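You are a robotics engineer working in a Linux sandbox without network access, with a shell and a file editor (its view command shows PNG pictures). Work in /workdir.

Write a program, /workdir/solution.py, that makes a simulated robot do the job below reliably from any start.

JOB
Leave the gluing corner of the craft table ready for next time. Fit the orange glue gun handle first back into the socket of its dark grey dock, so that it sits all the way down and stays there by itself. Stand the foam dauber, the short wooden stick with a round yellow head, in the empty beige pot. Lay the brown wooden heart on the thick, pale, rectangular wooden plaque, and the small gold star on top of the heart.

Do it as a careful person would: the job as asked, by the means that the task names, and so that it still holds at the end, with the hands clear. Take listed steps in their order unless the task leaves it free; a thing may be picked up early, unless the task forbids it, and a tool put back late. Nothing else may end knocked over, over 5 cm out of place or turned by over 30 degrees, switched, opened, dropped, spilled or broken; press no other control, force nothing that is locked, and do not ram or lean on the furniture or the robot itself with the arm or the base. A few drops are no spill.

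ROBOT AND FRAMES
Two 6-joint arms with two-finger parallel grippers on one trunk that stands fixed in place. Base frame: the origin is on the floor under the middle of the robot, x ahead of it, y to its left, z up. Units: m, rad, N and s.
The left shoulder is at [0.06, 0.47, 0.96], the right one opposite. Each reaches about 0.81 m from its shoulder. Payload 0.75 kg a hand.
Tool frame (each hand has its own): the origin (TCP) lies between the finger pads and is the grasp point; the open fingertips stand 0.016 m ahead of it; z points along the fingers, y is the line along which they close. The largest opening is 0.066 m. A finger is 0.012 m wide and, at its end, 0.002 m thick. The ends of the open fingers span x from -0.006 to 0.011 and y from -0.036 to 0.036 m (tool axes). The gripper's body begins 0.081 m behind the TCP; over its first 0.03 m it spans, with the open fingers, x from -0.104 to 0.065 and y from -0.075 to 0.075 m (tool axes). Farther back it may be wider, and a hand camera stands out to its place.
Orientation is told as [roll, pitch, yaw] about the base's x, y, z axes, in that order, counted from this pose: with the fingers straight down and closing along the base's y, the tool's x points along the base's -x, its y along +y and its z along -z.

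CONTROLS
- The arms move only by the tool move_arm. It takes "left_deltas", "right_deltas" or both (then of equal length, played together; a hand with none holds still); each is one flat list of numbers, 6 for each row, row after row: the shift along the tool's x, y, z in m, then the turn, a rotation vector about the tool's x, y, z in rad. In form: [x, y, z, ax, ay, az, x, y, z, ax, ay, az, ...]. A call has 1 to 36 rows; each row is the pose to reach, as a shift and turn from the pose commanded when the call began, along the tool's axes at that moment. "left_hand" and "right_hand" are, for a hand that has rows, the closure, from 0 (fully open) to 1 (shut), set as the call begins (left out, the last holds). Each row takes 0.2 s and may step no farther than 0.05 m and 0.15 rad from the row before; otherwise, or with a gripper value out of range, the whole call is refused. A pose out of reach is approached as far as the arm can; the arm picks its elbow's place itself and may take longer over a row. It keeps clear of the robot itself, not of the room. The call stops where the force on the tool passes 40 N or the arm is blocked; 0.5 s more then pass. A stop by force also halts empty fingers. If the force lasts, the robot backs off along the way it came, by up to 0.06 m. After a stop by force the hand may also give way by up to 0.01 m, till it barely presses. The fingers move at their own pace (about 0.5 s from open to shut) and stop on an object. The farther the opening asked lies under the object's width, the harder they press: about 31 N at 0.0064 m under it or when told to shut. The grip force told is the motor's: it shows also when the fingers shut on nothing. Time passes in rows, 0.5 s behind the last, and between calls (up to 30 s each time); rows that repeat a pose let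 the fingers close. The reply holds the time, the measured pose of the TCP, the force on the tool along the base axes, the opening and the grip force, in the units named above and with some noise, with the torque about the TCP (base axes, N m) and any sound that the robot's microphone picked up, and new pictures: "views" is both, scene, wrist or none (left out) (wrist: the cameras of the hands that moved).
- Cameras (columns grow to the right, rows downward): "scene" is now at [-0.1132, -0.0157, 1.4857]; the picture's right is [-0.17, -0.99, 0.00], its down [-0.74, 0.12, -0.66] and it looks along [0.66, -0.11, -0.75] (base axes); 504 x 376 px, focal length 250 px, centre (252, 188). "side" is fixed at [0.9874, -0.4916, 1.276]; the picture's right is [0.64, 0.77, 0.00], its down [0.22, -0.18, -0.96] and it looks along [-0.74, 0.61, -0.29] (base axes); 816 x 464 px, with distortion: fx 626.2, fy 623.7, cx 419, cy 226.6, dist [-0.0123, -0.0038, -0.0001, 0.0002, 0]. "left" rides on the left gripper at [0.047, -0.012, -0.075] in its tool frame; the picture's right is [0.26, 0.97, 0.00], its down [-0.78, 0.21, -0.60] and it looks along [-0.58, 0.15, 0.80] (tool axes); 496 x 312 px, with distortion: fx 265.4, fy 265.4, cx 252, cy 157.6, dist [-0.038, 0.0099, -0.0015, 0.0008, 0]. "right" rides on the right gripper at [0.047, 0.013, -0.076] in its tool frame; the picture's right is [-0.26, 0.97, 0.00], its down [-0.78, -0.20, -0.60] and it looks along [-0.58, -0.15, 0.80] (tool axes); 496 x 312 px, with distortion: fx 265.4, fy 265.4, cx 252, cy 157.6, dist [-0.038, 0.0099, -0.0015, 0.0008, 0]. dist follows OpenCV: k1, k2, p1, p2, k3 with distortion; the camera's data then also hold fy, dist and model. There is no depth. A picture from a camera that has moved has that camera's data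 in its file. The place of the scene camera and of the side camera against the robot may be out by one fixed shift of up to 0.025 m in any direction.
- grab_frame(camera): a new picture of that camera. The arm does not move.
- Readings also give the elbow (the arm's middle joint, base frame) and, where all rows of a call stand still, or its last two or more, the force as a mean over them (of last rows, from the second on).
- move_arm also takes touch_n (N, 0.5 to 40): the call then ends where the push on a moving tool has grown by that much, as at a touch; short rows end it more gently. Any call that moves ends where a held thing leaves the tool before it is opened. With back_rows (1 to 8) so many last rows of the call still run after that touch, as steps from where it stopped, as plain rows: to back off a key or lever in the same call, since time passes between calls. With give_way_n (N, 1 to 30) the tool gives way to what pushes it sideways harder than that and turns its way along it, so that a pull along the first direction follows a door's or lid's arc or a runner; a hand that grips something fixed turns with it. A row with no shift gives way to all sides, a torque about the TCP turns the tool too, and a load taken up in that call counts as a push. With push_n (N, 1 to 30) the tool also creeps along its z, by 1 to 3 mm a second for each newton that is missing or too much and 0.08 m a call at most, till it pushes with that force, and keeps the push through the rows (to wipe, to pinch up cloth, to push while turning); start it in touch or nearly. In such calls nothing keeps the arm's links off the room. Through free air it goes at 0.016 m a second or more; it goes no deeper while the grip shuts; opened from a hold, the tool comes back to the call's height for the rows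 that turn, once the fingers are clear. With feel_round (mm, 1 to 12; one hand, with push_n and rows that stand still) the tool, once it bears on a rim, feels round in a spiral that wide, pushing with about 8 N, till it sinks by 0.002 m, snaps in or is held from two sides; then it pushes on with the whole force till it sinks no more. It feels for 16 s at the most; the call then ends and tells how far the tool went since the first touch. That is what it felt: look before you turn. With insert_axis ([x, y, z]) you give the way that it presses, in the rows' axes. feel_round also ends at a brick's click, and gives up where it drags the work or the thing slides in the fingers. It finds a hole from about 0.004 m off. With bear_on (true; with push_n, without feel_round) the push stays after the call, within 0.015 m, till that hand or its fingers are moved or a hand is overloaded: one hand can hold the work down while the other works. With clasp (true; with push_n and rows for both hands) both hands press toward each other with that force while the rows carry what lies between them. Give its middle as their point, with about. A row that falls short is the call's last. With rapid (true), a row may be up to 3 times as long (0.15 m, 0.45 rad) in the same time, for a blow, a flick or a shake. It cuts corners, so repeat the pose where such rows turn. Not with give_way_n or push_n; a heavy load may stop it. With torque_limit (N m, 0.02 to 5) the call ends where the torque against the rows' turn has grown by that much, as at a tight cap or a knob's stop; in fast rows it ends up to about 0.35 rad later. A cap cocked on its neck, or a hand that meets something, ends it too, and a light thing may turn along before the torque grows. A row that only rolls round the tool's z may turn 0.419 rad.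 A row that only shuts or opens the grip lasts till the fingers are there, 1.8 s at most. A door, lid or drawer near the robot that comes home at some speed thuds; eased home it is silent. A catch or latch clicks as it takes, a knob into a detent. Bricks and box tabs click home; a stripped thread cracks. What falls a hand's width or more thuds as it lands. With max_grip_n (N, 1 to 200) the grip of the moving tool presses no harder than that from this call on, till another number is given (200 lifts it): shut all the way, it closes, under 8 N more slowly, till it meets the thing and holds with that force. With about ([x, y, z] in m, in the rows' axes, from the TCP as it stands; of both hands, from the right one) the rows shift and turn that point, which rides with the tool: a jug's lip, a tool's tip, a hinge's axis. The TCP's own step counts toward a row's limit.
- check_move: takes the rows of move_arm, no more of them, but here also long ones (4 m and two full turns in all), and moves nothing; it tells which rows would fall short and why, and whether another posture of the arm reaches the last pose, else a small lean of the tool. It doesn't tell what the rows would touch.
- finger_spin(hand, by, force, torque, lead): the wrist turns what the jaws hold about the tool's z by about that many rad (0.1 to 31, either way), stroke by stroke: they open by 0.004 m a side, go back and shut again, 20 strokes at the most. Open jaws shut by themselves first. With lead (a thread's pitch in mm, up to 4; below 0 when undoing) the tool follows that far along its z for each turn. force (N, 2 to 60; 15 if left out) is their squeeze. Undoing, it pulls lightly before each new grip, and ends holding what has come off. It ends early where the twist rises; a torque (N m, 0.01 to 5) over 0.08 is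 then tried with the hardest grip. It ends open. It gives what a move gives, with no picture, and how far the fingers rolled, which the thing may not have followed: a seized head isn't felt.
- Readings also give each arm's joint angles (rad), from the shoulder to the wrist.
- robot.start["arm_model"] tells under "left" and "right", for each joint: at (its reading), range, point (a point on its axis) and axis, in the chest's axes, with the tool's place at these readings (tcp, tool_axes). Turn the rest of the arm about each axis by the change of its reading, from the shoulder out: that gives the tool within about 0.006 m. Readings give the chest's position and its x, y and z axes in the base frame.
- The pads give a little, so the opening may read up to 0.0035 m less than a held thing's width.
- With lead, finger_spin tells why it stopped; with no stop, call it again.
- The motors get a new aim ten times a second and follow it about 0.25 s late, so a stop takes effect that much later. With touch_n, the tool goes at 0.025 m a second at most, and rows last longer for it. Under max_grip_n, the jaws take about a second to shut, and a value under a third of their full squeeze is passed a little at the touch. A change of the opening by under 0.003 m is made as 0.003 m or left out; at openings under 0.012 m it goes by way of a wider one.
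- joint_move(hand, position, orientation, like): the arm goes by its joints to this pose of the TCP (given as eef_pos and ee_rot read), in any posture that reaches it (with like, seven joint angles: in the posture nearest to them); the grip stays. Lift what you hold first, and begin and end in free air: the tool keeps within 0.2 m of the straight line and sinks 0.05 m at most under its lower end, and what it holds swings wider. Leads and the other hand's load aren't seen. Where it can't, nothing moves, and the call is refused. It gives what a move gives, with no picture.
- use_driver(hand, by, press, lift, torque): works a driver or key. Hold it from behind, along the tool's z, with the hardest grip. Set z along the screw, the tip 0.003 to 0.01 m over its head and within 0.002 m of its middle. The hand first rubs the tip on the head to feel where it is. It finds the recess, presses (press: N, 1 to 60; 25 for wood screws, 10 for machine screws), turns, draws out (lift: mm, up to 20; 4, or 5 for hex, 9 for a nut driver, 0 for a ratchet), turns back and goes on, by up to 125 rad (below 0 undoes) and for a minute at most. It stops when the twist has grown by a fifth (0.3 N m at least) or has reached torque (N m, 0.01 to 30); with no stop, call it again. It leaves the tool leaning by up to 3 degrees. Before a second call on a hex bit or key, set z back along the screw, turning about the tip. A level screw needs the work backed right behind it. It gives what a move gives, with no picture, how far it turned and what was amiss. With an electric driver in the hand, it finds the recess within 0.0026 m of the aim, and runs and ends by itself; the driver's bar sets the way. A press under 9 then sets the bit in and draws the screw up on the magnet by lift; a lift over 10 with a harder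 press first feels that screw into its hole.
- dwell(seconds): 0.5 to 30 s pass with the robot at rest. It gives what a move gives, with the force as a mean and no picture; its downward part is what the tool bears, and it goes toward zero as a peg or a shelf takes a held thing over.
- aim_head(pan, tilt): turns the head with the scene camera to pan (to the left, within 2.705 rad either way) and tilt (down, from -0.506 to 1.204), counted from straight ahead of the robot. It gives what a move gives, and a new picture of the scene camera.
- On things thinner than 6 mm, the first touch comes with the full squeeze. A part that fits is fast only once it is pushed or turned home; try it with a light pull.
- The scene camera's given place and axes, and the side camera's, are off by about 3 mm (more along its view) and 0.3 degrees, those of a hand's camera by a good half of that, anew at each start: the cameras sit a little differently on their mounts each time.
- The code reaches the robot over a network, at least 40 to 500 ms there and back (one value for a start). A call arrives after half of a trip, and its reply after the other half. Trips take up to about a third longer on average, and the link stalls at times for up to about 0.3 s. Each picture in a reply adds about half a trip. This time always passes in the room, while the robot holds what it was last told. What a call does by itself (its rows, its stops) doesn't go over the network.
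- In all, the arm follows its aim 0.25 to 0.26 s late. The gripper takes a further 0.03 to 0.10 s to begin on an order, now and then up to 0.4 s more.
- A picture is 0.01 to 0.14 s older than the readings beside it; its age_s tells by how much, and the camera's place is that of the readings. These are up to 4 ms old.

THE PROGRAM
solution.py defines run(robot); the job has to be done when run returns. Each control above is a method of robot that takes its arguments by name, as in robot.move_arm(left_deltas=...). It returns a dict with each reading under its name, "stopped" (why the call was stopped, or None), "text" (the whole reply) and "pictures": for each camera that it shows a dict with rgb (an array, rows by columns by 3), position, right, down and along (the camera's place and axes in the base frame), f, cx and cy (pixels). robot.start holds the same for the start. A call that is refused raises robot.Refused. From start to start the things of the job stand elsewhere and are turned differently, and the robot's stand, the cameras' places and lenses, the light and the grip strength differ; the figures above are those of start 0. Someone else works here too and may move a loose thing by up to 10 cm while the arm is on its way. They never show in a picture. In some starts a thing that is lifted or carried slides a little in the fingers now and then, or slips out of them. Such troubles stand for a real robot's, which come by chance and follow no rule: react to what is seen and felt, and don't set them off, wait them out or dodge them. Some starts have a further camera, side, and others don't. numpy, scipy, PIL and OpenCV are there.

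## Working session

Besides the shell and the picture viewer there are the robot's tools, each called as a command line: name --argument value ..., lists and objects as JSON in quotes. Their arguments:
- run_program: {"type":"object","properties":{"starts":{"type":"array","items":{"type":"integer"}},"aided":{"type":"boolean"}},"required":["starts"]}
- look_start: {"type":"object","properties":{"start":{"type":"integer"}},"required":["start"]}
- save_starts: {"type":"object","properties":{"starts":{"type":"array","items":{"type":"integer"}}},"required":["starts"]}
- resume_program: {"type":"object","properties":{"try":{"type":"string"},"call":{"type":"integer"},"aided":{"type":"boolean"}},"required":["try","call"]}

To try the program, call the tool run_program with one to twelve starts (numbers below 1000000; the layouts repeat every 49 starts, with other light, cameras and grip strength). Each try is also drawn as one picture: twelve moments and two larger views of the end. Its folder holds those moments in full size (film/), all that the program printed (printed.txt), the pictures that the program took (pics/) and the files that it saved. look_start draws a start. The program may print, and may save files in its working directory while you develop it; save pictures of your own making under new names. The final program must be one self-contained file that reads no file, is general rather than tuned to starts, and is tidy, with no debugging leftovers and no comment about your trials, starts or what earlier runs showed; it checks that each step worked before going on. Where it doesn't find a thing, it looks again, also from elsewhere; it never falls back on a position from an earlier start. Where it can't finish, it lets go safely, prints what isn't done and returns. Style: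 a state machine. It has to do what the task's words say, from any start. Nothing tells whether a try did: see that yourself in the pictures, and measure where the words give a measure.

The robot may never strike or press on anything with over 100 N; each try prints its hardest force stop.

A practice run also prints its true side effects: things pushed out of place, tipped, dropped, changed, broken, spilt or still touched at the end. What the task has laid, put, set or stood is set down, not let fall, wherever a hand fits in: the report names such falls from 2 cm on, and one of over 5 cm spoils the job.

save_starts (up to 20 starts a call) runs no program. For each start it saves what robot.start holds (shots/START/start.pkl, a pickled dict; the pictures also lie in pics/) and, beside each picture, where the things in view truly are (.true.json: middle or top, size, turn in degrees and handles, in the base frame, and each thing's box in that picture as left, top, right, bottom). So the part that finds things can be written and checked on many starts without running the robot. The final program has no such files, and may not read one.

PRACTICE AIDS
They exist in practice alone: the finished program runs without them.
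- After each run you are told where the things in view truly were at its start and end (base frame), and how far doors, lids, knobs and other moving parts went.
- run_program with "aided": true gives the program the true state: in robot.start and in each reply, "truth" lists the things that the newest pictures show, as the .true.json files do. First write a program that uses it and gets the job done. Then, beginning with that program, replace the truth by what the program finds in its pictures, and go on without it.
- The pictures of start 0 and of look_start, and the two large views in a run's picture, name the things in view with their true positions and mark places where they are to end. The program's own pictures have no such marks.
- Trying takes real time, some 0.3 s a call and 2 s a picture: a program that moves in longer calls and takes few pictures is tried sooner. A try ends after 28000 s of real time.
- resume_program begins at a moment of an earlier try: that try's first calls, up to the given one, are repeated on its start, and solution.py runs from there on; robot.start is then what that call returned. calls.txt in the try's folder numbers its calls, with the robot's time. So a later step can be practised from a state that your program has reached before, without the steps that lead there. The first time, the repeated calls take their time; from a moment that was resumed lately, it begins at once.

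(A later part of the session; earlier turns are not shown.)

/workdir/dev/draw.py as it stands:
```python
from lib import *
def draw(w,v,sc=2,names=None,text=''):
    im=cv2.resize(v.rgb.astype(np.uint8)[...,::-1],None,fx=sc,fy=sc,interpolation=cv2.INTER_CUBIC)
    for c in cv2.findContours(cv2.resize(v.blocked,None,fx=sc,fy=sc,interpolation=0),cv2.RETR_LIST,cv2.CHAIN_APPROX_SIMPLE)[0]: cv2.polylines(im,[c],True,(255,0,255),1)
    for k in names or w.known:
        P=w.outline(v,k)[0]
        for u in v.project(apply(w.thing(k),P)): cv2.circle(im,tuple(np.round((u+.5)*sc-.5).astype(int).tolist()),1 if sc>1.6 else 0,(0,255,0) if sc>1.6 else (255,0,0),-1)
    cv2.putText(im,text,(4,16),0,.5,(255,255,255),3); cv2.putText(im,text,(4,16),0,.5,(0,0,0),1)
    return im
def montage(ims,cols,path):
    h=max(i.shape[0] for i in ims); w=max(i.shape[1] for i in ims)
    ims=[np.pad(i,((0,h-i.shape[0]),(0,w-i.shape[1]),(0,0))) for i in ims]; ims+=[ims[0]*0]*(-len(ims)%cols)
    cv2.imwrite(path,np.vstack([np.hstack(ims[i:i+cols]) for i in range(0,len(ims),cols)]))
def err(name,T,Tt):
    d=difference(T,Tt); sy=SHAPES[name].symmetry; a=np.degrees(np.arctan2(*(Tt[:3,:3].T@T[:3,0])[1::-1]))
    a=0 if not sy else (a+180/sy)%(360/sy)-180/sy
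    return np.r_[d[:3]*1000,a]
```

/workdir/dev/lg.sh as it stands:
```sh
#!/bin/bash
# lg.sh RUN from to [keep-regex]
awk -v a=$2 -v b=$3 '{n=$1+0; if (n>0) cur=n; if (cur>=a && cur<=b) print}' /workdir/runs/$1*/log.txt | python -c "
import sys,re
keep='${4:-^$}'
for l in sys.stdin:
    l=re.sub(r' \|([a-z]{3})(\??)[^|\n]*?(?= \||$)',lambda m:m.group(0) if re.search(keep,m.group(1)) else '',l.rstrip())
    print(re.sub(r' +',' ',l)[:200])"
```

```bash
cd /workdir/dev; export PYTHONPATH=.:$PYTHONPATH; cp -r ../src /tmp/src_023; cat ../src/p5_planning.py | sed -n 1,345p
```

```text
# ---------------------------------------------------------------------------------- planning

STAND_OFF = 0.07
SAFE_HEIGHT = 0.11   # at which an empty hand passes over things that may have been moved unseen
RELAY_COST = 2.0     # of setting a thing down on the way, to take it anew
RUN_UP, PUSH = 0.02, 0.035

# A push: a hand, its tool's pose against the thing at the start, and its stroke.
Push = namedtuple('Push', 'side start stroke')


class Leg(namedtuple('Leg', 'side grasp stop')):
    """One carry: a hand, its grasp, and the thing's pose at a stop on the table, or None if it goes to its place."""

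    @property
    def relay(self):
        return self.stop is not None


class Clutter:
    """What one arm, and the thing that it holds, must keep clear of."""

    def __init__(self, world, side, without=(), other_parked=False, loaded=True):
        self.side = side
        self.held = [(SHAPES[name].solids, world.in_hand(name)) for name in world.holder
                     if loaded and world.holder[name] == side]
        self.things = [(SHAPES[name].solids, T) for name, T in world.things(without).items()]
        self.points = np.vstack([apply(T, body.points) for body, T in self.things] + [-Z])
        other = arm_parts(OTHER[side], PARKED, OPEN) if other_parked else world.arm(OTHER[side], with_load=True)
        self.other_arm = cKDTree(np.vstack([apply(T, body.points) for body, T in other]))
        self.into_dock = inv(world.thing('dock')) if 'dock' in world.known else None

    def parts(self, q, opening):
        parts = arm_parts(self.side, q, opening)
        return parts + [(body, parts[2][1] @ in_hand) for body, in_hand in self.held]

    def height(self, q, opening):
        """How high the hand and its load are above the table."""
        return min(apply(T, body.corners)[:, 2].min() for body, T in self.parts(q, opening)[2:]) - TABLE

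    def gap(self, q, opening, floor):
        """The least clearance at joint angles q; floor is the height from which it counts for fingers and load."""
        parts = self.parts(q, opening)
        tips = np.vstack([apply(T, FINGER_TIP) for _, T in parts[3:5]])
        gaps = [body.gap((tips - T[:3, 3]) @ T[:3, :3]) for body, T in self.things]
        for (body, T), height in zip(parts, (0.03, 0.08, max(floor, 0.015), floor, floor, floor)):
            points = apply(T, body.points[::3])
            near = self.points[norm(self.points - points.mean(0), axis=1) < 0.22]
            gaps += [body.gap((near - T[:3, 3]) @ T[:3, :3]), apply(T, body.corners)[:, 2].min() - TABLE - height,
                     self.other_arm.query(points[::2], distance_upper_bound=0.1)[0].min() - 0.035]
            if self.into_dock is not None:
                gaps.append(FITTINGS.gap(apply(self.into_dock, points)))
        return min(gaps)

    def gap_at(self, tool, opening, floor=-1.0):
        return self.gap(joint_angles(self.side, tool), opening, floor)


def backed_off(tool, distance):
    """Tool poses moved back and up, in the plane between the fingers."""
    up = Z - tool[..., :3, 1] * tool[..., 2:3, 1]
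    out = tool.copy()
    out[..., :3, 3] += distance * unit(up - tool[..., :3, 2])
    return out


def clears_table(tools, opening, slack=0.0):
    """Whether the open hand is above the table at tool poses; the fingertips may brush it."""
    fingers = [apply(T, FINGER_BODY.corners[:8]) for T in finger_poses(IDENTITY, opening)]
    points = np.vstack([*fingers, HAND_BODY.corners[:24]])
    return (tools[..., 2, :3] @ points.T).min(-1) + tools[..., 2, 3] > TABLE - 0.002 - slack


def reach_cost(side, tool, rise, slack=0.0):
    """The strain of working at tool poses: there, lifted, and backed off."""
    return (strain(side, tool, slack) + 0.5 * strain(side, shift(rise * Z) @ tool, slack)
            + 0.15 * strain(side, backed_off(tool, STAND_OFF), slack + 0.05))


def swing_cost(side, start, end):
    """The cost of how far the wrist rolls, and the load tips, on the way between two tool poses."""
    a, b = joint_angles(side, start), joint_angles(side, end)
    tip = norm(upward((a + b) / 2) - unit(upward(a) + upward(b)), axis=-1)
    return np.where(tip < 0.8, (tip / 0.35) ** 2 + 0.1 * (a - b)[..., 5] ** 2, np.inf)


def goal_poses(step, support):
    """The poses in which the step's thing may end; the gun's nozzle belongs over the drip pad."""
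    yaws = [0] if step.thing == 'gun' else range(0, 360, 10)
    return np.array([support @ shift(step.seat) @ turn(yaw * DEG * Z) for yaw in yaws])


def lowest_first(costs, count):
    """The indices of the lowest finite costs."""
    order = np.argsort(costs, axis=None)[:count]
    return [np.unravel_index(k, costs.shape) for k in order if np.isfinite(costs.flat[k])]


class Ends:
    """Poses in which a leg may end, and the least that it costs to go on from each.

    The full cost of going on takes long to work out; that is done by check, when it is first asked for.
    """

    def __init__(self, poses, onward=0.0, check=None):
        self.poses, self.onward, self.check = poses, onward + np.zeros(len(poses)), check
        self.unchecked = np.full(len(poses), check is not None)

    def cost(self, k):
        if self.unchecked[k]:
            self.onward[k], self.unchecked[k] = self.check(k), False
        return self.onward[k]


class CarryPlanner:
    """Chooses hand and grasp for a step, with stops on the table for a new grasp where one carry can't do it."""

    def __init__(self, world, step):
        self.world, self.step, self.name = world, step, step.thing
        self.shape, self.grasps, self.now = SHAPES[step.thing], GRASPS[step.thing], world.thing(step.thing)
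        self.support, self.rise = world.thing(step.support), step.rim + HOVER
        self.others = {name: (SHAPES[name].solids, T) for name, T in world.things({self.name}).items()}
        ground = {name for name, (body, T) in self.others.items()
                  if name == step.support or body.gap(apply(inv(T) @ self.now, self.shape.solids.points)) < 0.003}
        self.ground_points = np.vstack([apply(T, body.points) for body, T in map(self.others.get, ground)])
        self.clutter = {side: Clutter(world, side, ground | {self.name}, other_parked=True, loaded=False)
                        for side in SIDES}

    def crowding(self, side, thing, tool, opening, least=0.005):
        """The cost of having little room round the hand at a thing's place; infinite if it would touch."""
        gap, own = 1.0, apply(thing, self.shape.solids.points)
        rests_on = self.ground_points[self.ground_points[:, 2] > own[:, 2].min() + 0.004]
        entry = entry_pose(self.name, thing, tool)
        for pose in (tool, *(backed_off(entry, distance) for distance in (0.004, 0.015, 0.035, STAND_OFF))):
            parts = [(FINGER_BODY, T) for T in finger_poses(pose, opening)] + [(HAND_BODY, pose)]
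            gap = min(gap, self.clutter[side].gap_at(pose, opening),
                      *(body.gap(apply(inv(T), rests_on)) + 0.003 for body, T in parts))
            if gap < least or pose is not tool and min(body.gap(apply(inv(T), own)) for body, T in parts) < 0.001:
                return np.inf
        return (max(0.025 - gap, 0) / 0.011) ** 2

    def effort(self, side, tools, start=None, slack=0.0):
        """The cost of working at tool poses, coming from the start; infinite where the hand would be in the table."""
        costs = np.full(tools.shape[:-2], np.inf)
        clear = clears_table(tools, self.grasps.opening, slack / 20)
        costs[clear] = reach_cost(side, tools[clear], self.rise, slack)
        return costs if start is None else costs + swing_cost(side, start, tools)

    def best_end(self, side, grasp, ends, opening, start=None, least=0.005, slack=0.0):
        """The cost and the pose of the easiest of the ends for a thing that is held in this grasp."""
        costs, best = self.effort(side, ends.poses @ grasp, start, slack), (np.inf, None)
        for k, in lowest_first(costs + ends.onward, 20):
            if costs[k] + ends.onward[k] < best[0] and costs[k] + ends.cost(k) < best[0]:
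                room = self.crowding(side, ends.poses[k], ends.poses[k] @ grasp, opening, least)
                best = cheaper(best, (costs[k] + ends.cost(k) + room, ends.poses[k]))
        return best

    def estimates(self, side, costs, ends, start=None):
        """The costs of the grasps, each with that of the easiest among a sample of the ends."""
        usable, sample = np.isfinite(costs), np.flatnonzero(np.isfinite(ends.onward))
        sample, grasps = sample[::len(sample) // 400 + 1], self.grasps.poses[usable]
        efforts = self.effort(side, ends.poses[sample, None] @ grasps, None if start is None else start @ grasps)
        totals = costs.copy()
        totals[usable] += (efforts + ends.onward[sample, None]).min(0, initial=np.inf)
        return totals

    def first_leg(self, costs, ends, relay):
        """The cost and the leg of the easiest carry from where the thing is to one of the ends."""
        picks, best = self.now @ self.grasps.poses, (np.inf, None)
        for side in SIDES:
            pick, tried = costs[side] + self.effort(side, picks), 0
            estimates = self.estimates(side, pick, ends, self.now)
            for k, in lowest_first(estimates, 400):
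                if estimates[k] >= best[0] or tried == 30:
                    break
                cost = pick[k] + self.crowding(side, self.now, picks[k], self.grasps.opening)
                if cost < best[0]:
                    onward, end = self.best_end(side, self.grasps.poses[k], ends, self.grasps.release, picks[k])
                    best = cheaper(best, (cost + onward, Leg(side, self.grasps.poses[k], end if relay else None)))
                    tried += 1
        return best

    def is_free(self, stop, room=0.008):
        """Whether the thing has room in this pose on the table."""
        points = apply(stop, self.shape.solids.points[::2])
        local = apply(inv(self.world.thing('dock')), points)
        gaps = (min(body.gap(apply(inv(T), points)), self.shape.solids.gap(apply(inv(stop) @ T, body.points)))
                for body, T in self.others.values() if norm(T[:3, 3] - stop[:3, 3]) < 0.3)
        return CORNER.gaps(local).max() < 0.008 - room and FITTINGS.gap(local) > room and all(g > room for g in gaps)

    def free_stops(self, rest):
        """Poses on the bare table in which the thing rests this way; one from which it could fall off costs more."""
        centred = shift(-apply(rest, self.shape.middle) * (rest[2, 2] < 0.9) * (1, 1, 0)) @ rest
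        poses = [shift(spot) @ turn(yaw * DEG * Z) @ centred
                 for spot in self.world.bare_spots(self.name) for yaw in range(0, 360, 15)]
        poses = np.array([pose for pose in poses if self.is_free(pose)]).reshape(-1, 4, 4)
        to_edge = (TABLE_EDGES - apply(inv(self.world.thing('dock')), poses[:, :3, 3])[:, :2]).min(1)
        return Ends(poses, (np.maximum(self.shape.height + 0.015 - to_edge, 0) / 0.035) ** 2)

    def stops_before(self, costs, ends, rest):
        """The stops in which the thing rests this way, with the costs of a leg from each to one of the ends."""
        stops, options, rows = self.free_stops(rest), [], []
        usable = clears_table(shift(TABLE * Z) @ rest @ self.grasps.poses, self.grasps.opening)
        for side in SIDES:
            estimates = self.estimates(side, np.where(usable, costs[side], np.inf), ends)
            tried = ((k, *self.best_end(side, self.grasps.poses[k], ends, self.grasps.release))
                     for k, in lowest_first(estimates, 150))
            for k, cost, end in itertools.islice((option for option in tried if option[1] < np.inf), 40):
                grasp = self.grasps.poses[k]
                options.append((side, grasp))
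                rows.append(costs[side][k] + cost + self.effort(side, stops.poses @ grasp, end @ grasp))
        table = np.reshape(rows, (len(options), len(stops.poses))) + stops.onward + RELAY_COST

        def check(s):
            stop = stops.poses[s]
            return min(table[k, s] + self.crowding(options[k][0], stop, stop @ options[k][1], self.grasps.opening)
                       for k, in lowest_first(table[:, s], 4))

        return Ends(stops.poses, table.min(0, initial=np.inf), check)

    def plan(self, shunned=()):
        """The next leg, or None; shunned lists hands and grasps that have failed.

        The last stop is an upright one; a thing that lies may first be laid down anew, on the same side.
        """
        costs = {side: self.grasps.costs.copy() for side in SIDES}
        for side, grasp in shunned:
            costs[side] += 2.0 * (norm(self.grasps.poses[:, :3, :3] - grasp[:3, :3], axis=(1, 2)) < 0.5)
        ends = Ends(goal_poses(self.step, self.support))
        best = self.first_leg(costs, ends, relay=False)
        rest = max(self.shape.rests, key=lambda pose: pose[2, :3] @ self.now[2, :3])
        for rest, good_enough in ((IDENTITY, 6), (rest, 25)):
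            if best[0] > good_enough:
                ends = self.stops_before(costs, ends, rest)
                best = cheaper(best, self.first_leg(costs, ends, relay=True))
        return best[1]

    def end_of(self, leg, grasp):
        """The pose in which the held thing can end its leg, given the grasp that it now has; or None."""
        poses = goal_poses(self.step, self.support)
        if leg.relay:
            poses = [nudge(leg.stop, np.r_[0, 0, 0, 0, 0, yaw * DEG]) for yaw in (0, -5, 5)]
            poses = np.array([pose for pose in poses if self.is_free(pose, 0.004)]).reshape(-1, 4, 4)
        start = self.world.tool(leg.side)
        return self.best_end(leg.side, grasp, Ends(poses), self.grasps.release, start, least=0.002, slack=0.08)[1]

    def best_stop(self, side, grasp, origin):
        """A place on the table for a held thing that can't go on in this grasp; failing that, where it came from."""
        start = self.world.tool(side)
        for rest in self.shape.rests:
            stop = self.best_end(side, grasp, self.free_stops(rest), self.grasps.release, start, slack=0.04)[1]
            if stop is not None:
                return stop
        return origin

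    def push_cost(self, way):
        """The cost of where a push this way leaves the thing: crowded, near the table's edge, or far from both arms."""
        others = cKDTree(np.vstack([apply(T, body.points)[:, :2] for body, T in self.others.values()]))
        rooms = []
        for distance in (0, PUSH / 2, PUSH):
            points = apply(self.now, self.shape.solids.points) + distance * way
            local = apply(inv(self.world.thing('dock')), points * (1, 1, 0) + TABLE * Z)
            to_edge = 0.01 - CORNER.gaps(local).max()
            rooms.append(min(others.query(points[:, :2])[0].min(), FITTINGS.gap(local), to_edge))
        if min(rooms[1:]) < min(rooms[0], 0.004) - 0.002:
            return np.inf
        before, after = (min(norm(points.mean(0) - back - shoulder) for shoulder in SHOULDER.values())
                         for back in (PUSH * way, 0))
        return 200 * (max(0.03 - rooms[2], 0) + max(after - 0.58, 0)) if after < max(before, 0.64) else np.inf

    def push_start(self, tool, way):
        """The pose from which the shut fingers, coming this way toward the tool pose, are about to meet the thing."""
        for distance in np.arange(self.shape.height + self.shape.extent + 0.03, 0, -0.005):
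            fingers = finger_poses(inv(self.now) @ shift(-distance * way) @ tool, 0.0)
            if min(FINGER_BODY.gap(apply(inv(T), self.shape.solids.points)) for T in fingers) < 0:
                to_trigger = min(FINGER_BODY.gap(apply(inv(T), TRIGGER)) for T in fingers)
                return None if self.name == 'gun' and to_trigger < 0.012 else shift(-(distance + RUN_UP) * way) @ tool
        return None

    def plan_push(self):
        """A push with the shut fingers that takes the thing off what it leans on, or into the open, or None."""
        points, best = apply(self.now, self.shape.solids.points), (np.inf, None)
        middle = np.r_[points[:, :2].mean(0), points[:, 2].min() + (0.001 if self.shape.is_flat else 0.008)]
        tools = np.array([flat_pinch(middle, heading * DEG, tilt * DEG, 0, 0.003)[0]
                          for heading in range(0, 360, 15) for tilt in range(0, 61, 12)])
        clutter = {side: Clutter(self.world, side, {self.name}, other_parked=True) for side in SIDES}
        for way in circle(Z, 24):
            stroke, result = (RUN_UP + PUSH) * way, self.push_cost(way)
            for side in SIDES:
                costs = (result + reach_cost(side, shift(-0.04 * way) @ tools, HOVER) + strain(side, tools)
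                         + 2 * (1 + tools[:, 2, 2]))
                for k, in lowest_first(costs, 6):
                    start = self.push_start(tools[k], way) if costs[k] < best[0] else None
                    if start is not None and np.isfinite(reach_cost(side, start, HOVER)):
                        cost = costs[k] + self.push_crowding(clutter[side], start, stroke)
                        best = cheaper(best, (cost, Push(side, inv(self.now) @ start, stroke)))
        return best[1]

    def push_crowding(self, clutter, start, stroke):
        """The cost of having little room round the shut fingers on their way down and along; infinite if they touch."""
        points = apply(self.now, self.shape.solids.points)
        way_down = [backed_off(start, distance) for distance in (STAND_OFF, 0.04, 0.02, 0)]
        gaps = [clutter.gap_at(pose, 0.0) for pose in (*way_down, shift(stroke) @ start)]
        own = min(FINGER_BODY.gap(apply(inv(T), points)) for pose in way_down for T in finger_poses(pose, 0.0))
        return 100 * max(0.012 - min(gaps), 0) if min(gaps) > 0 and gaps[0] > 0.015 and own > 0.004 else np.inf


def joint_path(vias, step):
    """Joint angles along straight pieces between the vias, no more than step apart."""
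    pieces = [np.linspace(a, b, int(norm((b - a) * [1, 1, 0.7, 0.4, 0.4, 0.3]) / step) + 2)[1:]
              for a, b in zip(vias, vias[1:])]
    return np.vstack(pieces)


def find_route(clutter, start, goal, opening):
    """A free way between two postures, as a list of vias: level, straight, over the top, or round about."""
    side, heights = clutter.side, np.array([clutter.height(q, opening) for q in (start, goal)])
    floor = min(0.03 if clutter.held else 0.16, *heights) - 0.025
    ends = [tool_pose(side, q) for q in (start, goal)]
    end_gaps = [clutter.gap(q, opening, floor) for q in (start, goal)]
    if end_gaps[1] < 0:
        return None

    def is_free(q):
        tip = tool_pose(side, q)[:3, 3]
        close = [gap - 0.003 for gap, T in zip(end_gaps, ends) if norm(T[:3, 3] - tip) < 0.04]
        return clutter.gap(q, opening, floor) >= min([np.clip(min(end_gaps) - 0.003, 0.012, 0.022), *close])

    rises = (heights.max() if clutter.held else SAFE_HEIGHT) - heights
    level = [joint_angles(side, shift(rise * Z) @ T) for rise, T in zip(rises, ends) if rise > 0.01]
    ways = [level, []] if norm(ends[0][:2, 3] - ends[1][:2, 3]) > 0.05 else [[]]
    lift, draw = np.array([0, -1, 0, 0, 0.5, 0]), np.array([0, -1, 1, 0, 0, 0])
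    for a, up in itertools.product((0.06, 0.12, 0.2, 0.3, 0.45, 0.6), (lift, (lift + draw) / 2, draw)):
        ways += [[(start + goal) / 2 + a * up], [start + a * up, goal + a * up]]
    chance = np.random.default_rng(0)
    for _ in range(40):
        ways.append([q + chance.uniform(0, 0.5) * lift + chance.normal(0, 0.15, 6) for q in (start, goal)])
    for way in ways:
        path = joint_path([start, *way, goal], 0.035)
        easy = all(np.isfinite(strain(side, tool_pose(side, q), 0.1)) for q in way)
        if easy and all(map(is_free, np.vstack([path[2::5], path]))):
            return [start, *way, goal]
    return None
```

```bash
cd /workdir; cat src/p6_motion.py; grep -n "HOLD" runs/023_start3[47]/log.txt runs/023_start29/log.txt | grep ERR | cut -c1-190
```

```text
# ---------------------------------------------------------------------------------- moving

FAST, GENTLE, SLOW = 0.036, 0.016, 0.006   # metres a row


class Setback(Exception):
    """A step didn't go as planned."""


class Lag:
    """How far each joint's reading trails its command: by a sag, and by friction against the way it last turned."""

    def __init__(self):
        friction = np.array([0.003, 0.019, 0.007, 0.003, 0.005, 0.004])
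        self.mean = np.c_[[0, 0.008, 0, 0, 0.002, 0], friction]
        self.P = np.array([np.diag([0.006, 0.3 * play]) ** 2 for play in friction])
        self.heading = np.zeros(6)

    def at(self, heading):
        return self.mean[:, 0] - heading * self.mean[:, 1]

    def learn(self, lag, wanted, moved):
        """Takes in the lag after a move; a joint that has stuck has more friction than its lag shows."""
        stuck = (abs(wanted) > 0.002) & (moved / np.where(wanted, wanted, 1) < 0.3)
        self.P[:, 0, 0] += 0.0015 ** 2 + (0.02 * norm(wanted)) ** 2
        H = np.c_[np.ones(6), -self.heading]
        PH = np.einsum('jab,jb->ja', self.P, H)
        gain = PH / ((H * PH).sum(1) + np.where(abs(wanted) > 0.002, 0.002, 0.01) ** 2)[:, None]
        self.mean += gain * (lag - 0.003 * stuck * self.heading - self.at(self.heading))[:, None]
        self.mean[:, 1] = np.clip(self.mean[:, 1], 0, 0.03)
        self.P -= gain[:, :, None] * PH[:, None, :]


def by_turns(start, path):
    """Shoulder and elbow of a stretched arm take turns in a short move in which they would work against each other."""
    shoulder, elbow = (path[-1] - start)[1:3]
    if path[-1][2] > STRETCHED or shoulder * elbow >= 0 or abs(elbow) > 0.12 or norm(path[-1] - start) > 0.25:
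        return path
    raised = start + min(shoulder, 0) * np.array([0, 1, 0, 0, -1, 0]) + min(elbow, 0) * np.array([0, 0, 1, 0, -1, 0])
    slack = 0.004 * np.array([0, -1, -1, 0, 2, 0])
    return joint_path([start, start + slack, raised + slack, raised, path[-1]], 0.004)


class Driver:
    """Moves the arms to true poses, making up for the sag and the friction of their joints."""

    def __init__(self, robot, world):
        self.robot, self.world = robot, world
        self.aim = {side: world.q[side].copy() for side in SIDES}
        self.lag = {side: Lag() for side in SIDES}

    def call(self, control, **arguments):
        try:
            reply = getattr(self.robot, control)(**arguments)
        except self.robot.Refused as refusal:
            raise Setback(f'{control} was refused: {refusal}') from refusal
        if 'left_eef_pos' in reply:
            self.world.read(reply)
        return reply

    def picture(self, camera):
        """A picture together with fresh readings."""
        side = camera if camera in SIDES else next(iter(self.world.holder.values()), 'left')
        reply = self.send(side, [self.aim[side]], views='wrist' if camera in SIDES else 'scene')
        return View(camera, reply['pictures'][camera])

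    def send(self, side, aims, **options):
        """One call that commands these joint angles, a row for each."""
        origin = inv(tool_pose(side, self.aim[side]))
        rows = [difference(origin @ tool_pose(side, q), IDENTITY) for q in aims]
        reply = self.call('move_arm', **{f'{side}_deltas': np.ravel(rows).tolist()}, **options)
        self.aim[side] = aims[-1]
        trouble = reply['stopped'] or ('out of reach' in reply['text'] and 'out of reach')
        if trouble:
            self.aim[side], self.lag[side] = self.world.q[side].copy(), Lag()
            raise Setback(f'the {side} arm was stopped: {trouble}')
        for name, holder in self.world.holder.items():
            if f'{holder}_hand' not in options and self.world.opening[holder] < GRASPS[name].widths[0]:
                raise Setback(f'the {name} has slipped out')
        return reply

    def follow(self, side, path, pace, learn=True, **options):
        """Moves the joint readings along a finely spaced path, easing in and out."""
        lag, start = self.lag[side], self.world.q[side]
        path, aims = by_turns(start, path), [self.aim[side]]
        for before, q in zip([start, *path], path):
            lag.heading = np.clip(lag.heading + (q - before) / 0.002, -1, 1)
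            aims.append(q - lag.at(lag.heading))
        poses = [tool_pose(side, q) for q in aims]
        steps = np.array([difference(a, b) for a, b in zip(poses[1:], poses)])
        effort = np.maximum(norm(steps[:, :3], axis=1) / pace, norm(steps[:, 3:], axis=1) / min(4 * pace, 0.115))
        marks = np.r_[0, np.cumsum(effort + 1e-9)]
        paces = np.minimum(np.convolve(np.ones(math.ceil(marks[-1])), [0.3, 0.4, 0.3]), 1)
        times = np.cumsum(paces) / paces.sum() * marks[-1]
        rows = np.array([np.interp(times, marks, column) for column in np.transpose(aims)]).T
        rows = np.vstack([rows, rows[-1], rows[-1]])
        for chunk in np.array_split(rows, math.ceil(len(rows) / 24)):
            self.send(side, chunk, **options)
        if learn:
            lag.learn(self.world.q[side] - self.aim[side], path[-1] - start, self.world.q[side] - start)

    def travel(self, side, goal, **options):
        """Goes by a free route to true joint angles."""
        world = self.world
        clutter = Clutter(world, side)
        vias = find_route(clutter, world.joints(side), goal, world.opening[side] if clutter.held else OPEN)
        if vias is None:
            raise Setback(f'there is no free way for the {side} arm')
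        path = joint_path(vias, 0.02) + world.q[side] - world.joints(side)
        play = 0.5 * self.lag[side].mean[:, 1]
        for k in reversed(range(len(path) - 1)):   # a joint can't follow reversals that are small against its friction
            path[k] = np.clip(path[k + 1], path[k] - play, path[k] + play)
        self.follow(side, path, 0.7 * FAST if clutter.held else FAST, **options)

    def slide(self, side, target, pace, **options):
        """Goes in a straight line to a true tool pose, as far as the joints allow."""
        start = self.world.tool(side)
        step = difference(target, start)
        count = int(max(norm(step[:3]) / 0.005, norm(step[3:]) / 0.03)) + 1
        poses = np.array([nudge(start, step * (k + 1) / count) for k in range(count)])
        limits = JOINT_LIMITS + [[-0.14], [0.14]]
        self.follow(side, np.clip(self.world.readings_for(side, poses), *limits), pace, **options)

    def arrive(self, side, target, pace, sideways, upright, point=PAD, **options):
        """Slides to a pose and corrects until a point of the tool is within both tolerances; returns what it is off."""
        if not np.isfinite(strain(side, target, 0.11)):
            raise Setback(f'the {side} arm would be overstretched')
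        heights = []
        for _ in range(4):
            self.slide(side, target, pace, **options)
            error = apply(self.world.tool(side), point) - apply(target, point)
            heights.append(error[2])
            if norm(error[:2]) < sideways and abs(error[2]) < upright:
                break
            if min(heights) > 0.005 and sum(heights[1:]) > 0.013:
                self.lag[side] = Lag()
                raise Setback(f'the {side} hand is held up by something under it')
            pace, options = SLOW, {}
        return error

    def set_fingers(self, side, opening, force=200):
        self.send(side, [self.aim[side]] * 5, **{f'{side}_hand': float(1 - opening / OPEN)}, max_grip_n=force)

    def park(self, side):
        if norm(self.world.q[side] - PARKED) > 0.2:
            self.travel(side, PARKED, learn=False, **{f'{side}_hand': 0.0})


runs/023_start34/log.txt:37:   28 HOLD 0.77 -> 0.77 d0.0,0.0 0.0s ERR [-0.1  1.1  0.8] yaw 1 tilt [-2.  -1.8] 3
runs/023_start34/log.txt:41:   31 HOLD 0.65 -> 0.74 d0.7,0.7 1.5s ERR [-0.1  0.9  0.1] yaw -0 tilt [0.3 0.1] 0
runs/023_start34/log.txt:45:   34 HOLD 0.75 -> 0.75 d0.0,0.0 0.0s ERR [-0.7  1.4  1.2] yaw -0 tilt [0.2 0.9] 0
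runs/023_start34/log.txt:76:   58 HOLD 0.76 -> 0.76 d0.0,0.0 0.0s ERR [-0.9 -0.1  0.9] yaw -0 tilt [0.8 1.8] 1
runs/023_start34/log.txt:81:   62 HOLD 0.69 -> 0.69 d0.0,0.0 2.0s ERR [-0.7  0.7  1.4] yaw -0 tilt [-0.5  0.2] 1
runs/023_start34/log.txt:86:   66 HOLD 0.76 -> 0.76 d0.0,0.0 0.0s ERR [-0.7  0.5  0.8] yaw -0 tilt [0.1 0.1] 0
runs/023_start34/log.txt:100:   76 HOLD 0.73 -> 0.73 d0.0,0.0 0.0s ERR [-0.2  0.3  1. ] yaw -1 tilt [1.4 2.5] 3
runs/023_start34/log.txt:105:   80 HOLD 0.70 -> 0.70 d0.0,0.0 1.6s ERR [-0.5 -0.2  0.6] yaw -1 tilt [ 0.3 -0.5] 1
runs/023_start34/log.txt:109:   83 HOLD 0.71 -> 0.71 d0.0,0.0 2.4s ERR [-0.3 -0.2  1.4] yaw -1 tilt [-0.1  0.6] 0
runs/023_start37/log.txt:50:   41 HOLD 0.60 -> 0.73 d6.3,2.3 1.6s ERR [ 3.9 -3.2 -1.9] yaw -1 tilt [-2.7 -1.9] 4
runs/023_start37/log.txt:54:   44 HOLD 0.68 -> 0.74 d0.4,0.3 1.7s ERR [ 3.2 -3.9 -1.1] yaw -1 tilt [-0.4 -0. ] 1
runs/023_start37/log.txt:58:   47 HOLD 0.64 -> 0.69 d0.7,0.1 3.4s ERR [ 3.2 -2.9 -1.7] yaw -1 tilt [0.  0.3] 0
runs/023_start37/log.txt:88:   69 HOLD 0.51 -> 0.76 d6.6,1.0 1.7s ERR [-0.2 -0.6  0.5] yaw -0 tilt [1.1 3.7] 3
runs/023_start37/log.txt:93:   74 HOLD 0.65 -> 0.65 d0.0,0.0 2.2s ERR [-0.8  0.2  0.4] yaw 0 tilt [ 0.3 -0.9] 2
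runs/023_start37/log.txt:97:   77 HOLD 0.63 -> 0.69 d3.3,1.5 5.3s ERR [-4.3 -0.7  3.4] yaw 2 tilt [-0.5  0.1] 1
runs/023_start37/log.txt:112:   88 HOLD 0.70 -> 0.70 d0.0,0.0 1.9s ERR [ 0.3 -0.5  1.6] yaw 1 tilt [-0.2  0.9] 1
runs/023_start37/log.txt:117:   93 HOLD 0.58 -> 0.58 d0.0,0.0 1.6s ERR [-0.   0.8  2.6] yaw 1 tilt [-0. -1.] 1
runs/023_start37/log.txt:121:   96 HOLD 0.66 -> 0.66 d0.0,0.0 1.4s ERR [-1.   0.1  1.7] yaw 1 tilt [-0.   0.4] 0
runs/023_start29/log.txt:35:   26 HOLD 0.66 -> 0.74 d0.7,0.8 1.5s ERR [-3.1  0.1  1.5] yaw 0 tilt [-2.2  1.1] 2
runs/023_start29/log.txt:40:   30 HOLD 0.69 -> 0.82 d1.2,0.6 1.7s ERR [-3.9  0.1  0.5] yaw 1 tilt [ 0.4 -0.2] 2
runs/023_start29/log.txt:45:   34 HOLD 0.84 -> 0.84 d0.0,0.0 0.0s ERR [-2.6  0.4  1.9] yaw 1 tilt [0.8 4. ] 5
runs/023_start29/log.txt:76:   59 HOLD 0.64 -> 0.64 d0.0,0.0 1.8s ERR [ 0.2 -0.6  1.7] yaw -0 tilt [-0.4  2. ] 1
runs/023_start29/log.txt:81:   64 HOLD 0.37 -> 0.51 d11.6,3.1 4.1s ERR [ 6.2  0.7 -2.4] yaw 1 tilt [-1.8 -2.2] 2
runs/023_start29/log.txt:92:   71 HOLD 0.31 -> 0.72 d10.5,4.0 2.2s ERR [ 0.3 -0.4  1.9] yaw -0 tilt [3.6 1.5] 4
runs/023_start29/log.txt:99:   77 HOLD 0.74 -> 0.74 d0.0,0.0 0.0s ERR [-0.4 -0.2  2.3] yaw -0 tilt [ 0.4 -0.1] 2
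runs/023_start29/log.txt:103:   80 HOLD 0.70 -> 0.70 d0.0,0.0 2.1s ERR [ 0.1 -0.9  1.5] yaw -0 tilt [ 0.1 -0.1] 2
```

```bash
cd /workdir; dev/lg.sh 023_start29 50 82 'gun|doc'; echo; dev/lg.sh 023_start37 62 100 'gun|doc'; echo; dev/lg.sh 023_start34 52 90 'gun|doc'
```

```text
 50 SEE left 0.1s |GUN 28 93 99 d0.1,0.2
 51 t146 l to [435.9 15.5 992.4] err [-0.8 -0.9 1.7] 0.3deg F [ 3 -2 7] w 66.0
 52 t148 l to [435.9 13.3 981.6] err [-0.3 0.5 -0.7] 0.1deg F [1 0 6] w 66.0
GRIP (205s) gun
 53 fingers left -> 36.5 force 33.1 ([0.433, 0.001, 0.928], -156.0, 0)
 54 t153 l to [ 434.2 15.2 1011.1] err [-1.8 1.9 -9.5] 1.4deg F [ 0 0 -13] w 36.5
CARRY (212s) gun
 55 t158 l to [ 608.3 150. 1044.1] err [-0.5 -0.6 -0.9] 0.5deg F [-21 13 -9] w 36.5
LOWER (219s) gun
 57 t165 r to [ 525.1 -21.2 1055.6] err [-0.6 3.1 -4.3] 0.8deg F [-14 -19 -3] w 66.0
 58 SEE right 0.4s |DOC 81 73 88 d0.9,0.1 |GUN 59 76 99 d4.1,1.9
 59 SEE left 0.1s |DOC? 0 0 0 d0.2,0.0 |GUN 38 73 23 d0.2,0.2
 59 HOLD 0.64 -> 0.64 d0.0,0.0 1.8s ERR [ 0.2 -0.6 1.7] yaw -0 tilt [-0.4 2. ] 1
 60 t172 l to [ 609.3 149.1 1040.9] err [ 0.4 -0.3 0.2] 0.3deg F [-24 17 -12] w 36.5
 62 t179 r to [ 414.7 93.2 1024. ] err [-1.8 1.5 1.2] 1.1deg F [1 2 5] w 66.0
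 63 SEE right 0.1s |DOC 80 71 86 d0.9,0.1 |GUN 58 58 69 d0.9,0.5
 64 SEE left 0.1s |DOC? 0 0 0 d0.0,0.0 |GUN? 37 32 22 d0.0,0.0
 64 HOLD 0.37 -> 0.51 d11.6,3.1 4.1s ERR [ 6.2 0.7 -2.4] yaw 1 tilt [-1.8 -2.2] 2
PRINT LOWER: the pictures do not show how the gun is held
RECOVER (263s) gun
 65 t189 l to [ 608.4 146.4 1049.9] err [-1. -0.5 -4. ] 0.5deg F [-10 8 -3] w 36.5
CARRY (274s) gun
 66 t195 r to [ 301.2 -475.8 1200.9] err [-3.4 -5.9 5.1] 1.6deg F [12 1 10] w 66.0
 67 t198 l to [ 607.5 149. 1042.7] err [ 1.8 -2.1 -11.2] 0.7deg F [ 8 -8 2] w 36.5
LOWER (287s) gun
 69 t206 r to [ 626.3 -55.8 1053.3] err [ 0.5 -1.1 -4.9] 0.6deg F [-18 -10 0] w 66.0
 70 SEE right 0.4s |DOC 87 66 94 d0.3,0.0 |GUN? 69 15 99 d0.3,0.1
 71 SEE left 0.1s |DOC? 0 0 0 d0.0,0.0 |GUN 35 74 23 d0.6,0.5
 71 HOLD 0.31 -> 0.72 d10.5,4.0 2.2s ERR [ 0.3 -0.4 1.9] yaw -0 tilt [3.6 1.5] 4
 72 t214 l to [ 606.4 150.2 1054.1] err [-1.7 0.3 8. ] 0.6deg F [ 22 -14 2] w 36.5
 73 t217 l to [ 607.5 149.3 1052.1] err [-0.5 -0.5 5.9] 0.8deg F [-1 -1 3] w 36.5
 74 t219 l to [ 607.3 150.1 1045.1] err [-0.8 0.2 -1. ] 0.3deg F [-15 10 -7] w 36.5
 75 t221 r to [ 626.3 -55.6 1062.9] err [ 0. -0.8 4.6] 0.9deg F [19 10 -4] w 66.0
 76 SEE right 0.1s |DOC 88 66 79 d0.2,0.0 |GUN 66 81 99 d0.6,0.5
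 77 SEE left 0.1s |DOC? 0 0 0 d0.0,0.0 |GUN 36 83 38 d0.2,0.5
 77 HOLD 0.74 -> 0.74 d0.0,0.0 0.0s ERR [-0.4 -0.2 2.3] yaw -0 tilt [ 0.4 -0.1] 2
 78 t226 l to [ 609. 150.7 1037.8] err [ 0.7 1.2 -0.3] 0.3deg F [12 -8 5] w 36.5
 79 SEE right 0.1s |DOC 87 64 91 d0.1,0.0 |GUN 67 77 99 d0.4,0.5
 80 SEE left 0.1s |DOC? 0 0 0 d0.0,0.0 |GUN 34 77 34 d0.1,0.3
 80 HOLD 0.70 -> 0.70 d0.0,0.0 2.1s ERR [ 0.1 -0.9 1.5] yaw -0 tilt [ 0.1 -0.1] 2
 81 t232 l to [ 608.6 150.4 1033.9] err [0.3 0.9 0.8] 0.2deg F [ 7 -6 4] w 36.5
 82 t235 l to [ 608.4 147.5 1017.8] err [ 0.2 -1.9 1.7] 0.1deg F [ 4 -2 4] w 36.5

 62 t183 l to [436.9 -13.1 990.7] err [-1.2 -0.1 0.4] 0.4deg F [-2 3 4] w 66.0
 63 t186 l to [437.3 -17. 983.1] err [0.9 0.5 0.4] 0.2deg F [2 2 6] w 66.0
GRIP (274s) gun
 64 fingers left -> 37.3 force 33.1 ([0.44, -0.024, 0.929], -154.0, 2)
 65 t191 l to [ 439.8 -18.4 1015.2] err [ 0.4 -0.2 -7.9] 0.9deg F [ 18 -16 -2] w 37.2
CARRY (282s) gun
 66 t196 l to [ 611.2 103.8 1040.8] err [ 0.9 -0.2 -6.4] 0.7deg F [-15 9 -5] w 37.2
LOWER (289s) gun
 67 t201 r to [ 539.7 -31.9 1028.9] err [-0.5 2.8 -2.1] 0.7deg F [-20 -11 2] w 66.0
 68 SEE right 0.2s |DOC 63 72 99 d0.2,0.0 |GUN 59 45 99 d7.3,3.0
 69 SEE left 0.1s |DOC? 0 0 0 d0.1,0.0 |GUN 32 71 67 d0.2,0.2
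 69 HOLD 0.51 -> 0.76 d6.6,1.0 1.7s ERR [-0.2 -0.6 0.5] yaw -0 tilt [1.1 3.7] 3
 70 t211 l to [ 604.7 102.6 1040.1] err [-1.8 -1.3 -2.2] 0.7deg F [ 4 -2 2] w 37.1
 72 t218 r to [ 403. 46.1 1026.1] err [-2.3 1.8 3. ] 0.6deg F [ -9 -18 -4] w 66.0
 73 SEE right 0.1s |DOC 70 77 91 d0.1,0.1 |GUN 65 74 87 d1.7,1.0
 74 SEE left 0.1s |DOC? 0 0 0 d0.2,0.0 |GUN 33 85 64 d0.6,0.4
 74 HOLD 0.65 -> 0.65 d0.0,0.0 2.2s ERR [-0.8 0.2 0.4] yaw 0 tilt [ 0.3 -0.9] 2
 75 t225 l to [ 607. 103.5 1034.4] err [-0.2 -0.7 -0.3] 0.4deg F [10 -9 4] w 37.1
 76 SEE right 0.1s |DOC 70 76 89 d0.0,0.0 |GUN 61 73 82 d0.6,0.4
 77 SEE left 0.1s |DOC? 0 0 0 d0.0,0.0 |GUN 33 85 61 d0.2,0.2
 77 HOLD 0.63 -> 0.69 d3.3,1.5 5.3s ERR [-4.3 -0.7 3.4] yaw 2 tilt [-0.5 0.1] 1
 78 t236 l to [ 609.2 105.4 1024.9] err [-1.7 0.8 -2.7] 0.5deg F [-17 11 -4] w 37.1
 79 t241 l to [ 611.4 106. 1025.9] err [ 0.5 1.4 -1.7] 0.3deg F [-23 16 -6] w 37.1
 80 t243 l to [ 612. 104.6 1026.5] err [ 1. 0. -1.1] 0.2deg F [-10 8 -4] w 37.1
 81 t245 l to [ 612.6 103.3 1024.6] err [ 1.4 -1.2 14.2] 1.8deg F [ 19 -14 8] w 37.1
PRINT LOWER: the gun has caught on the rim
RECOVER (385s) gun
 82 t249 l to [ 612.3 102.6 1041.6] err [-0.2 -0.7 -3. ] 0.2deg F [-10 7 -2] w 37.2
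CARRY (392s) gun
 83 t254 r to [ 300.1 -472. 1197.4] err [-4.5 -1.9 1.7] 1.6deg F [13 1 11] w 66.0
 84 t257 l to [ 609.9 103.1 1041.9] err [-1.1 -1.5 -2.8] 0.3deg F [-11 8 -6] w 37.2
LOWER (406s) gun
 86 t265 r to [ 619.8 -104.3 1056.7] err [ 3.2 -2.5 -1.2] 0.7deg F [-9 -6 1] w 66.0
 87 SEE right 0.1s |DOC 88 67 82 d0.5,0.1 |GUN 65 80 99 d4.5,1.2
 88 SEE left 0.1s |DOC? 0 0 0 d0.1,0.0 |GUN 33 57 73 d0.2,0.2
 88 HOLD 0.70 -> 0.70 d0.0,0.0 1.9s ERR [ 0.3 -0.5 1.6] yaw 1 tilt [-0.2 0.9] 1
 89 t272 l to [ 610. 106.4 1043.1] err [1.3 1.3 2.2] 0.2deg F [-16 13 -12] w 37.2
 91 t280 r to [ 405.8 44.3 1026.7] err [0.3 0.1 3.5] 1.0deg F [ 7 10 -3] w 66.0
 92 SEE right 0.1s |DOC 77 79 86 d0.0,0.1 |GUN 47 74 81 d3.1,1.4
 93 SEE left 0.1s |DOC? 0 0 0 d0.0,0.0 |GUN 33 52 66 d0.0,0.1
 93 HOLD 0.58 -> 0.58 d0.0,0.0 1.6s ERR [-0. 0.8 2.6] yaw 1 tilt [-0. -1.] 1
 94 t290 l to [ 608.9 104.3 1032.5] err [ 0.5 -0.6 -0.3] 0.6deg F [ 6 -4 5] w 37.2
 95 SEE right 0.1s |DOC 68 75 78 d0.0,0.0 |GUN 63 69 74 d1.8,0.7
 96 SEE left 0.1s |DOC? 0 0 0 d0.0,0.0 |GUN 33 82 72 d0.3,0.2
 96 HOLD 0.66 -> 0.66 d0.0,0.0 1.4s ERR [-1. 0.1 1.7] yaw 1 tilt [-0. 0.4] 0
 97 t296 l to [ 608.1 104. 1029.5] err [-0.8 -0.8 1.7] 0.4deg F [-1 -1 3] w 37.2
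 98 t298 l to [ 610. 106. 1011.5] err [1.1 1.1 0.6] 0.3deg F [ 5 -4 4] w 37.2
 99 t301 l to [610.2 106.1 998.3] err [1.2 1.2 3.5] 0.5deg F [ 4 -2 4] w 37.2
 100 t303 l to [610.7 104.8 998.1] err [ 1.6 -0.1 6.4] 0.9deg F [ 8 -5 10] w 37.2
RELEASE (490s) gun

 52 t131 l to [430. -38.1 983.7] err [-0. -0.1 1.7] 0.2deg F [-11 15 -1] w 66.0
GRIP (197s) gun
 53 fingers left -> 37.5 force 27.6 ([0.438, -0.048, 0.928], -140.0, 1)
 54 t136 l to [ 431.3 -38.3 1009.5] err [ 0.4 0.4 -13.7] 1.3deg F [ 1 -2 -12] w 37.5
CARRY (204s) gun
 55 t140 l to [ 601.8 101. 1045.5] err [ 0.6 1.3 -2. ] 0.6deg F [-18 13 -5] w 37.5
LOWER (210s) gun
 56 t145 r to [ 540.9 -35.9 1026. ] err [-1.8 3. -4.8] 0.9deg F [ 0 -1 4] w 66.0
 57 SEE right 0.1s |DOC 68 80 86 d0.2,0.1 |GUN 58 82 99 d3.2,1.4
 58 SEE left 0.1s |DOC? 0 0 0 d0.1,0.0 |GUN 41 80 63 d0.2,0.5
 58 HOLD 0.76 -> 0.76 d0.0,0.0 0.0s ERR [-0.9 -0.1 0.9] yaw -0 tilt [0.8 1.8] 1
 59 t149 l to [ 601.3 98.4 1046.5] err [ 1.1 -1.7 2.5] 0.5deg F [ 18 -13 -3] w 37.5
 60 t154 r to [ 410. 41.8 1034.9] err [ 2.1 1.8 11.2] 1.6deg F [10 16 0] w 66.0
 61 SEE right 0.2s |DOC 71 81 93 d0.2,0.1 |GUN 61 75 77 d1.7,0.5
 62 SEE left 0.1s |DOC? 0 0 0 d0.0,0.0 |GUN 41 80 75 d0.2,0.2
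 62 HOLD 0.69 -> 0.69 d0.0,0.0 2.0s ERR [-0.7 0.7 1.4] yaw -0 tilt [-0.5 0.2] 1
 63 t160 l to [ 597.7 98.3 1033.9] err [-2.2 -1.4 -2. ] 0.3deg F [ 22 -18 1] w 37.5
 64 t162 l to [ 598.3 99.4 1037.3] err [-1.6 -0.3 1.4] 0.2deg F [-17 13 -6] w 37.5
 65 SEE right 0.2s |DOC 65 81 87 d0.1,0.0 |GUN 59 85 77 d0.8,0.5
 66 SEE left 0.1s |DOC? 0 0 0 d0.1,0.0 |GUN 41 80 80 d0.4,0.2
 66 HOLD 0.76 -> 0.76 d0.0,0.0 0.0s ERR [-0.7 0.5 0.8] yaw -0 tilt [0.1 0.1] 0
 67 t166 l to [ 601.2 100.5 1026.3] err [ 1.5 0.7 -4.5] 0.5deg F [ 4 -2 3] w 37.5
 68 t169 l to [ 599.2 100.2 1033.8] err [-0.5 0.4 3. ] 0.2deg F [ 14 -11 -5] w 37.3
 69 t172 l to [ 602.2 99.9 1025.9] err [ 2.4 0.1 12.1] 1.4deg F [ 8 -6 13] w 37.3
PRINT LOWER: the gun has caught on the rim
RECOVER (265s) gun
 70 t175 l to [ 602.6 100.4 1049. ] err [0.4 0.5 1.7] 0.2deg F [-10 6 -8] w 37.3
CARRY (270s) gun
 71 t180 r to [ 298.7 -471.9 1195.7] err [-5.9 -2. -0. ] 1.0deg F [12 2 10] w 66.0
 72 t181 l to [ 600. 99.4 1044. ] err [ 0.2 -0.4 -3.6] 0.4deg F [-21 17 -10] w 37.3
LOWER (280s) gun
 74 t189 r to [ 616.7 -41.2 1046.4] err [-1.3 0.2 -9.8] 1.2deg F [-20 -11 -1] w 66.0
 75 SEE right 0.1s |DOC 81 66 98 d0.1,0.1 |GUN 65 72 99 d7.2,3.2
 76 SEE left 0.1s |DOC? 0 0 0 d0.1,0.0 |GUN 41 78 67 d0.1,0.3
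 76 HOLD 0.73 -> 0.73 d0.0,0.0 0.0s ERR [-0.2 0.3 1. ] yaw -1 tilt [1.4 2.5] 3
 77 t195 l to [ 599.4 99.6 1040.9] err [-0.3 -0.1 -3.4] 0.6deg F [-6 7 -2] w 37.0
 78 t197 r to [ 618.8 -41.4 1055.3] err [ 0.6 -0.1 -1.1] 0.4deg F [-2 -1 -8] w 66.0
 79 SEE right 0.1s |DOC 84 69 97 d0.2,0.0 |GUN 64 76 98 d0.4,0.4
 80 SEE left 0.1s |DOC? 0 0 0 d0.1,0.0 |GUN 41 79 45 d0.1,0.1
 80 HOLD 0.70 -> 0.70 d0.0,0.0 1.6s ERR [-0.5 -0.2 0.6] yaw -1 tilt [ 0.3 -0.5] 1
 81 t203 l to [ 598.5 98.5 1036.3] err [-0.8 -1.1 -0. ] 0.1deg F [ 16 -12 -3] w 37.0
 82 SEE right 0.3s |DOC 83 71 97 d0.2,0.0 |GUN 64 75 90 d1.3,0.5
 83 SEE left 0.1s |DOC? 0 0 0 d0.1,0.0 |GUN 41 80 59 d0.3,0.3
 83 HOLD 0.71 -> 0.71 d0.0,0.0 2.4s ERR [-0.3 -0.2 1.4] yaw -1 tilt [-0.1 0.6] 0
 84 t210 l to [ 598.5 98.3 1033.6] err [-0.9 -0.7 2.7] 0.7deg F [ 2 -1 5] w 37.0
 85 t211 l to [ 599.3 97.8 1029.4] err [-0.1 -1.2 -1.5] 0.0deg F [-21 15 -10] w 37.0
 86 t213 l to [ 599.1 97.8 1016.3] err [-0.3 -1.2 2.4] 0.2deg F [ 3 -4 4] w 37.0
 87 t215 l to [ 600.7 98.4 1001.6] err [ 1.3 -0.6 3.7] 0.3deg F [ 4 -3 7] w 37.0
 88 t217 l to [ 601.5 97.9 1001.7] err [ 2.1 -1.1 6.8] 0.8deg F [ 14 -12 7] w 37.0
RELEASE (346s) gun
 89 fingers left -> 66.0 force 0.0 ([0.616, 0.1, 0.944], -89.0, 0)
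 90 t222 l to [ 588. 108.9 1046.1] err [ 0.1 0.3 15.2] 1.2deg F [ 17 -15 2] w 66.0
```

```bash
cd /workdir/dev; export PYTHONPATH=.:$PYTHONPATH; S=1.3 python rep.py 023_start29 59 64 63 71 && ls -la /tmp/v.png
```

```text
-rw-r--r-- 1 agent agent 1222783 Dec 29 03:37 /tmp/v.png
```

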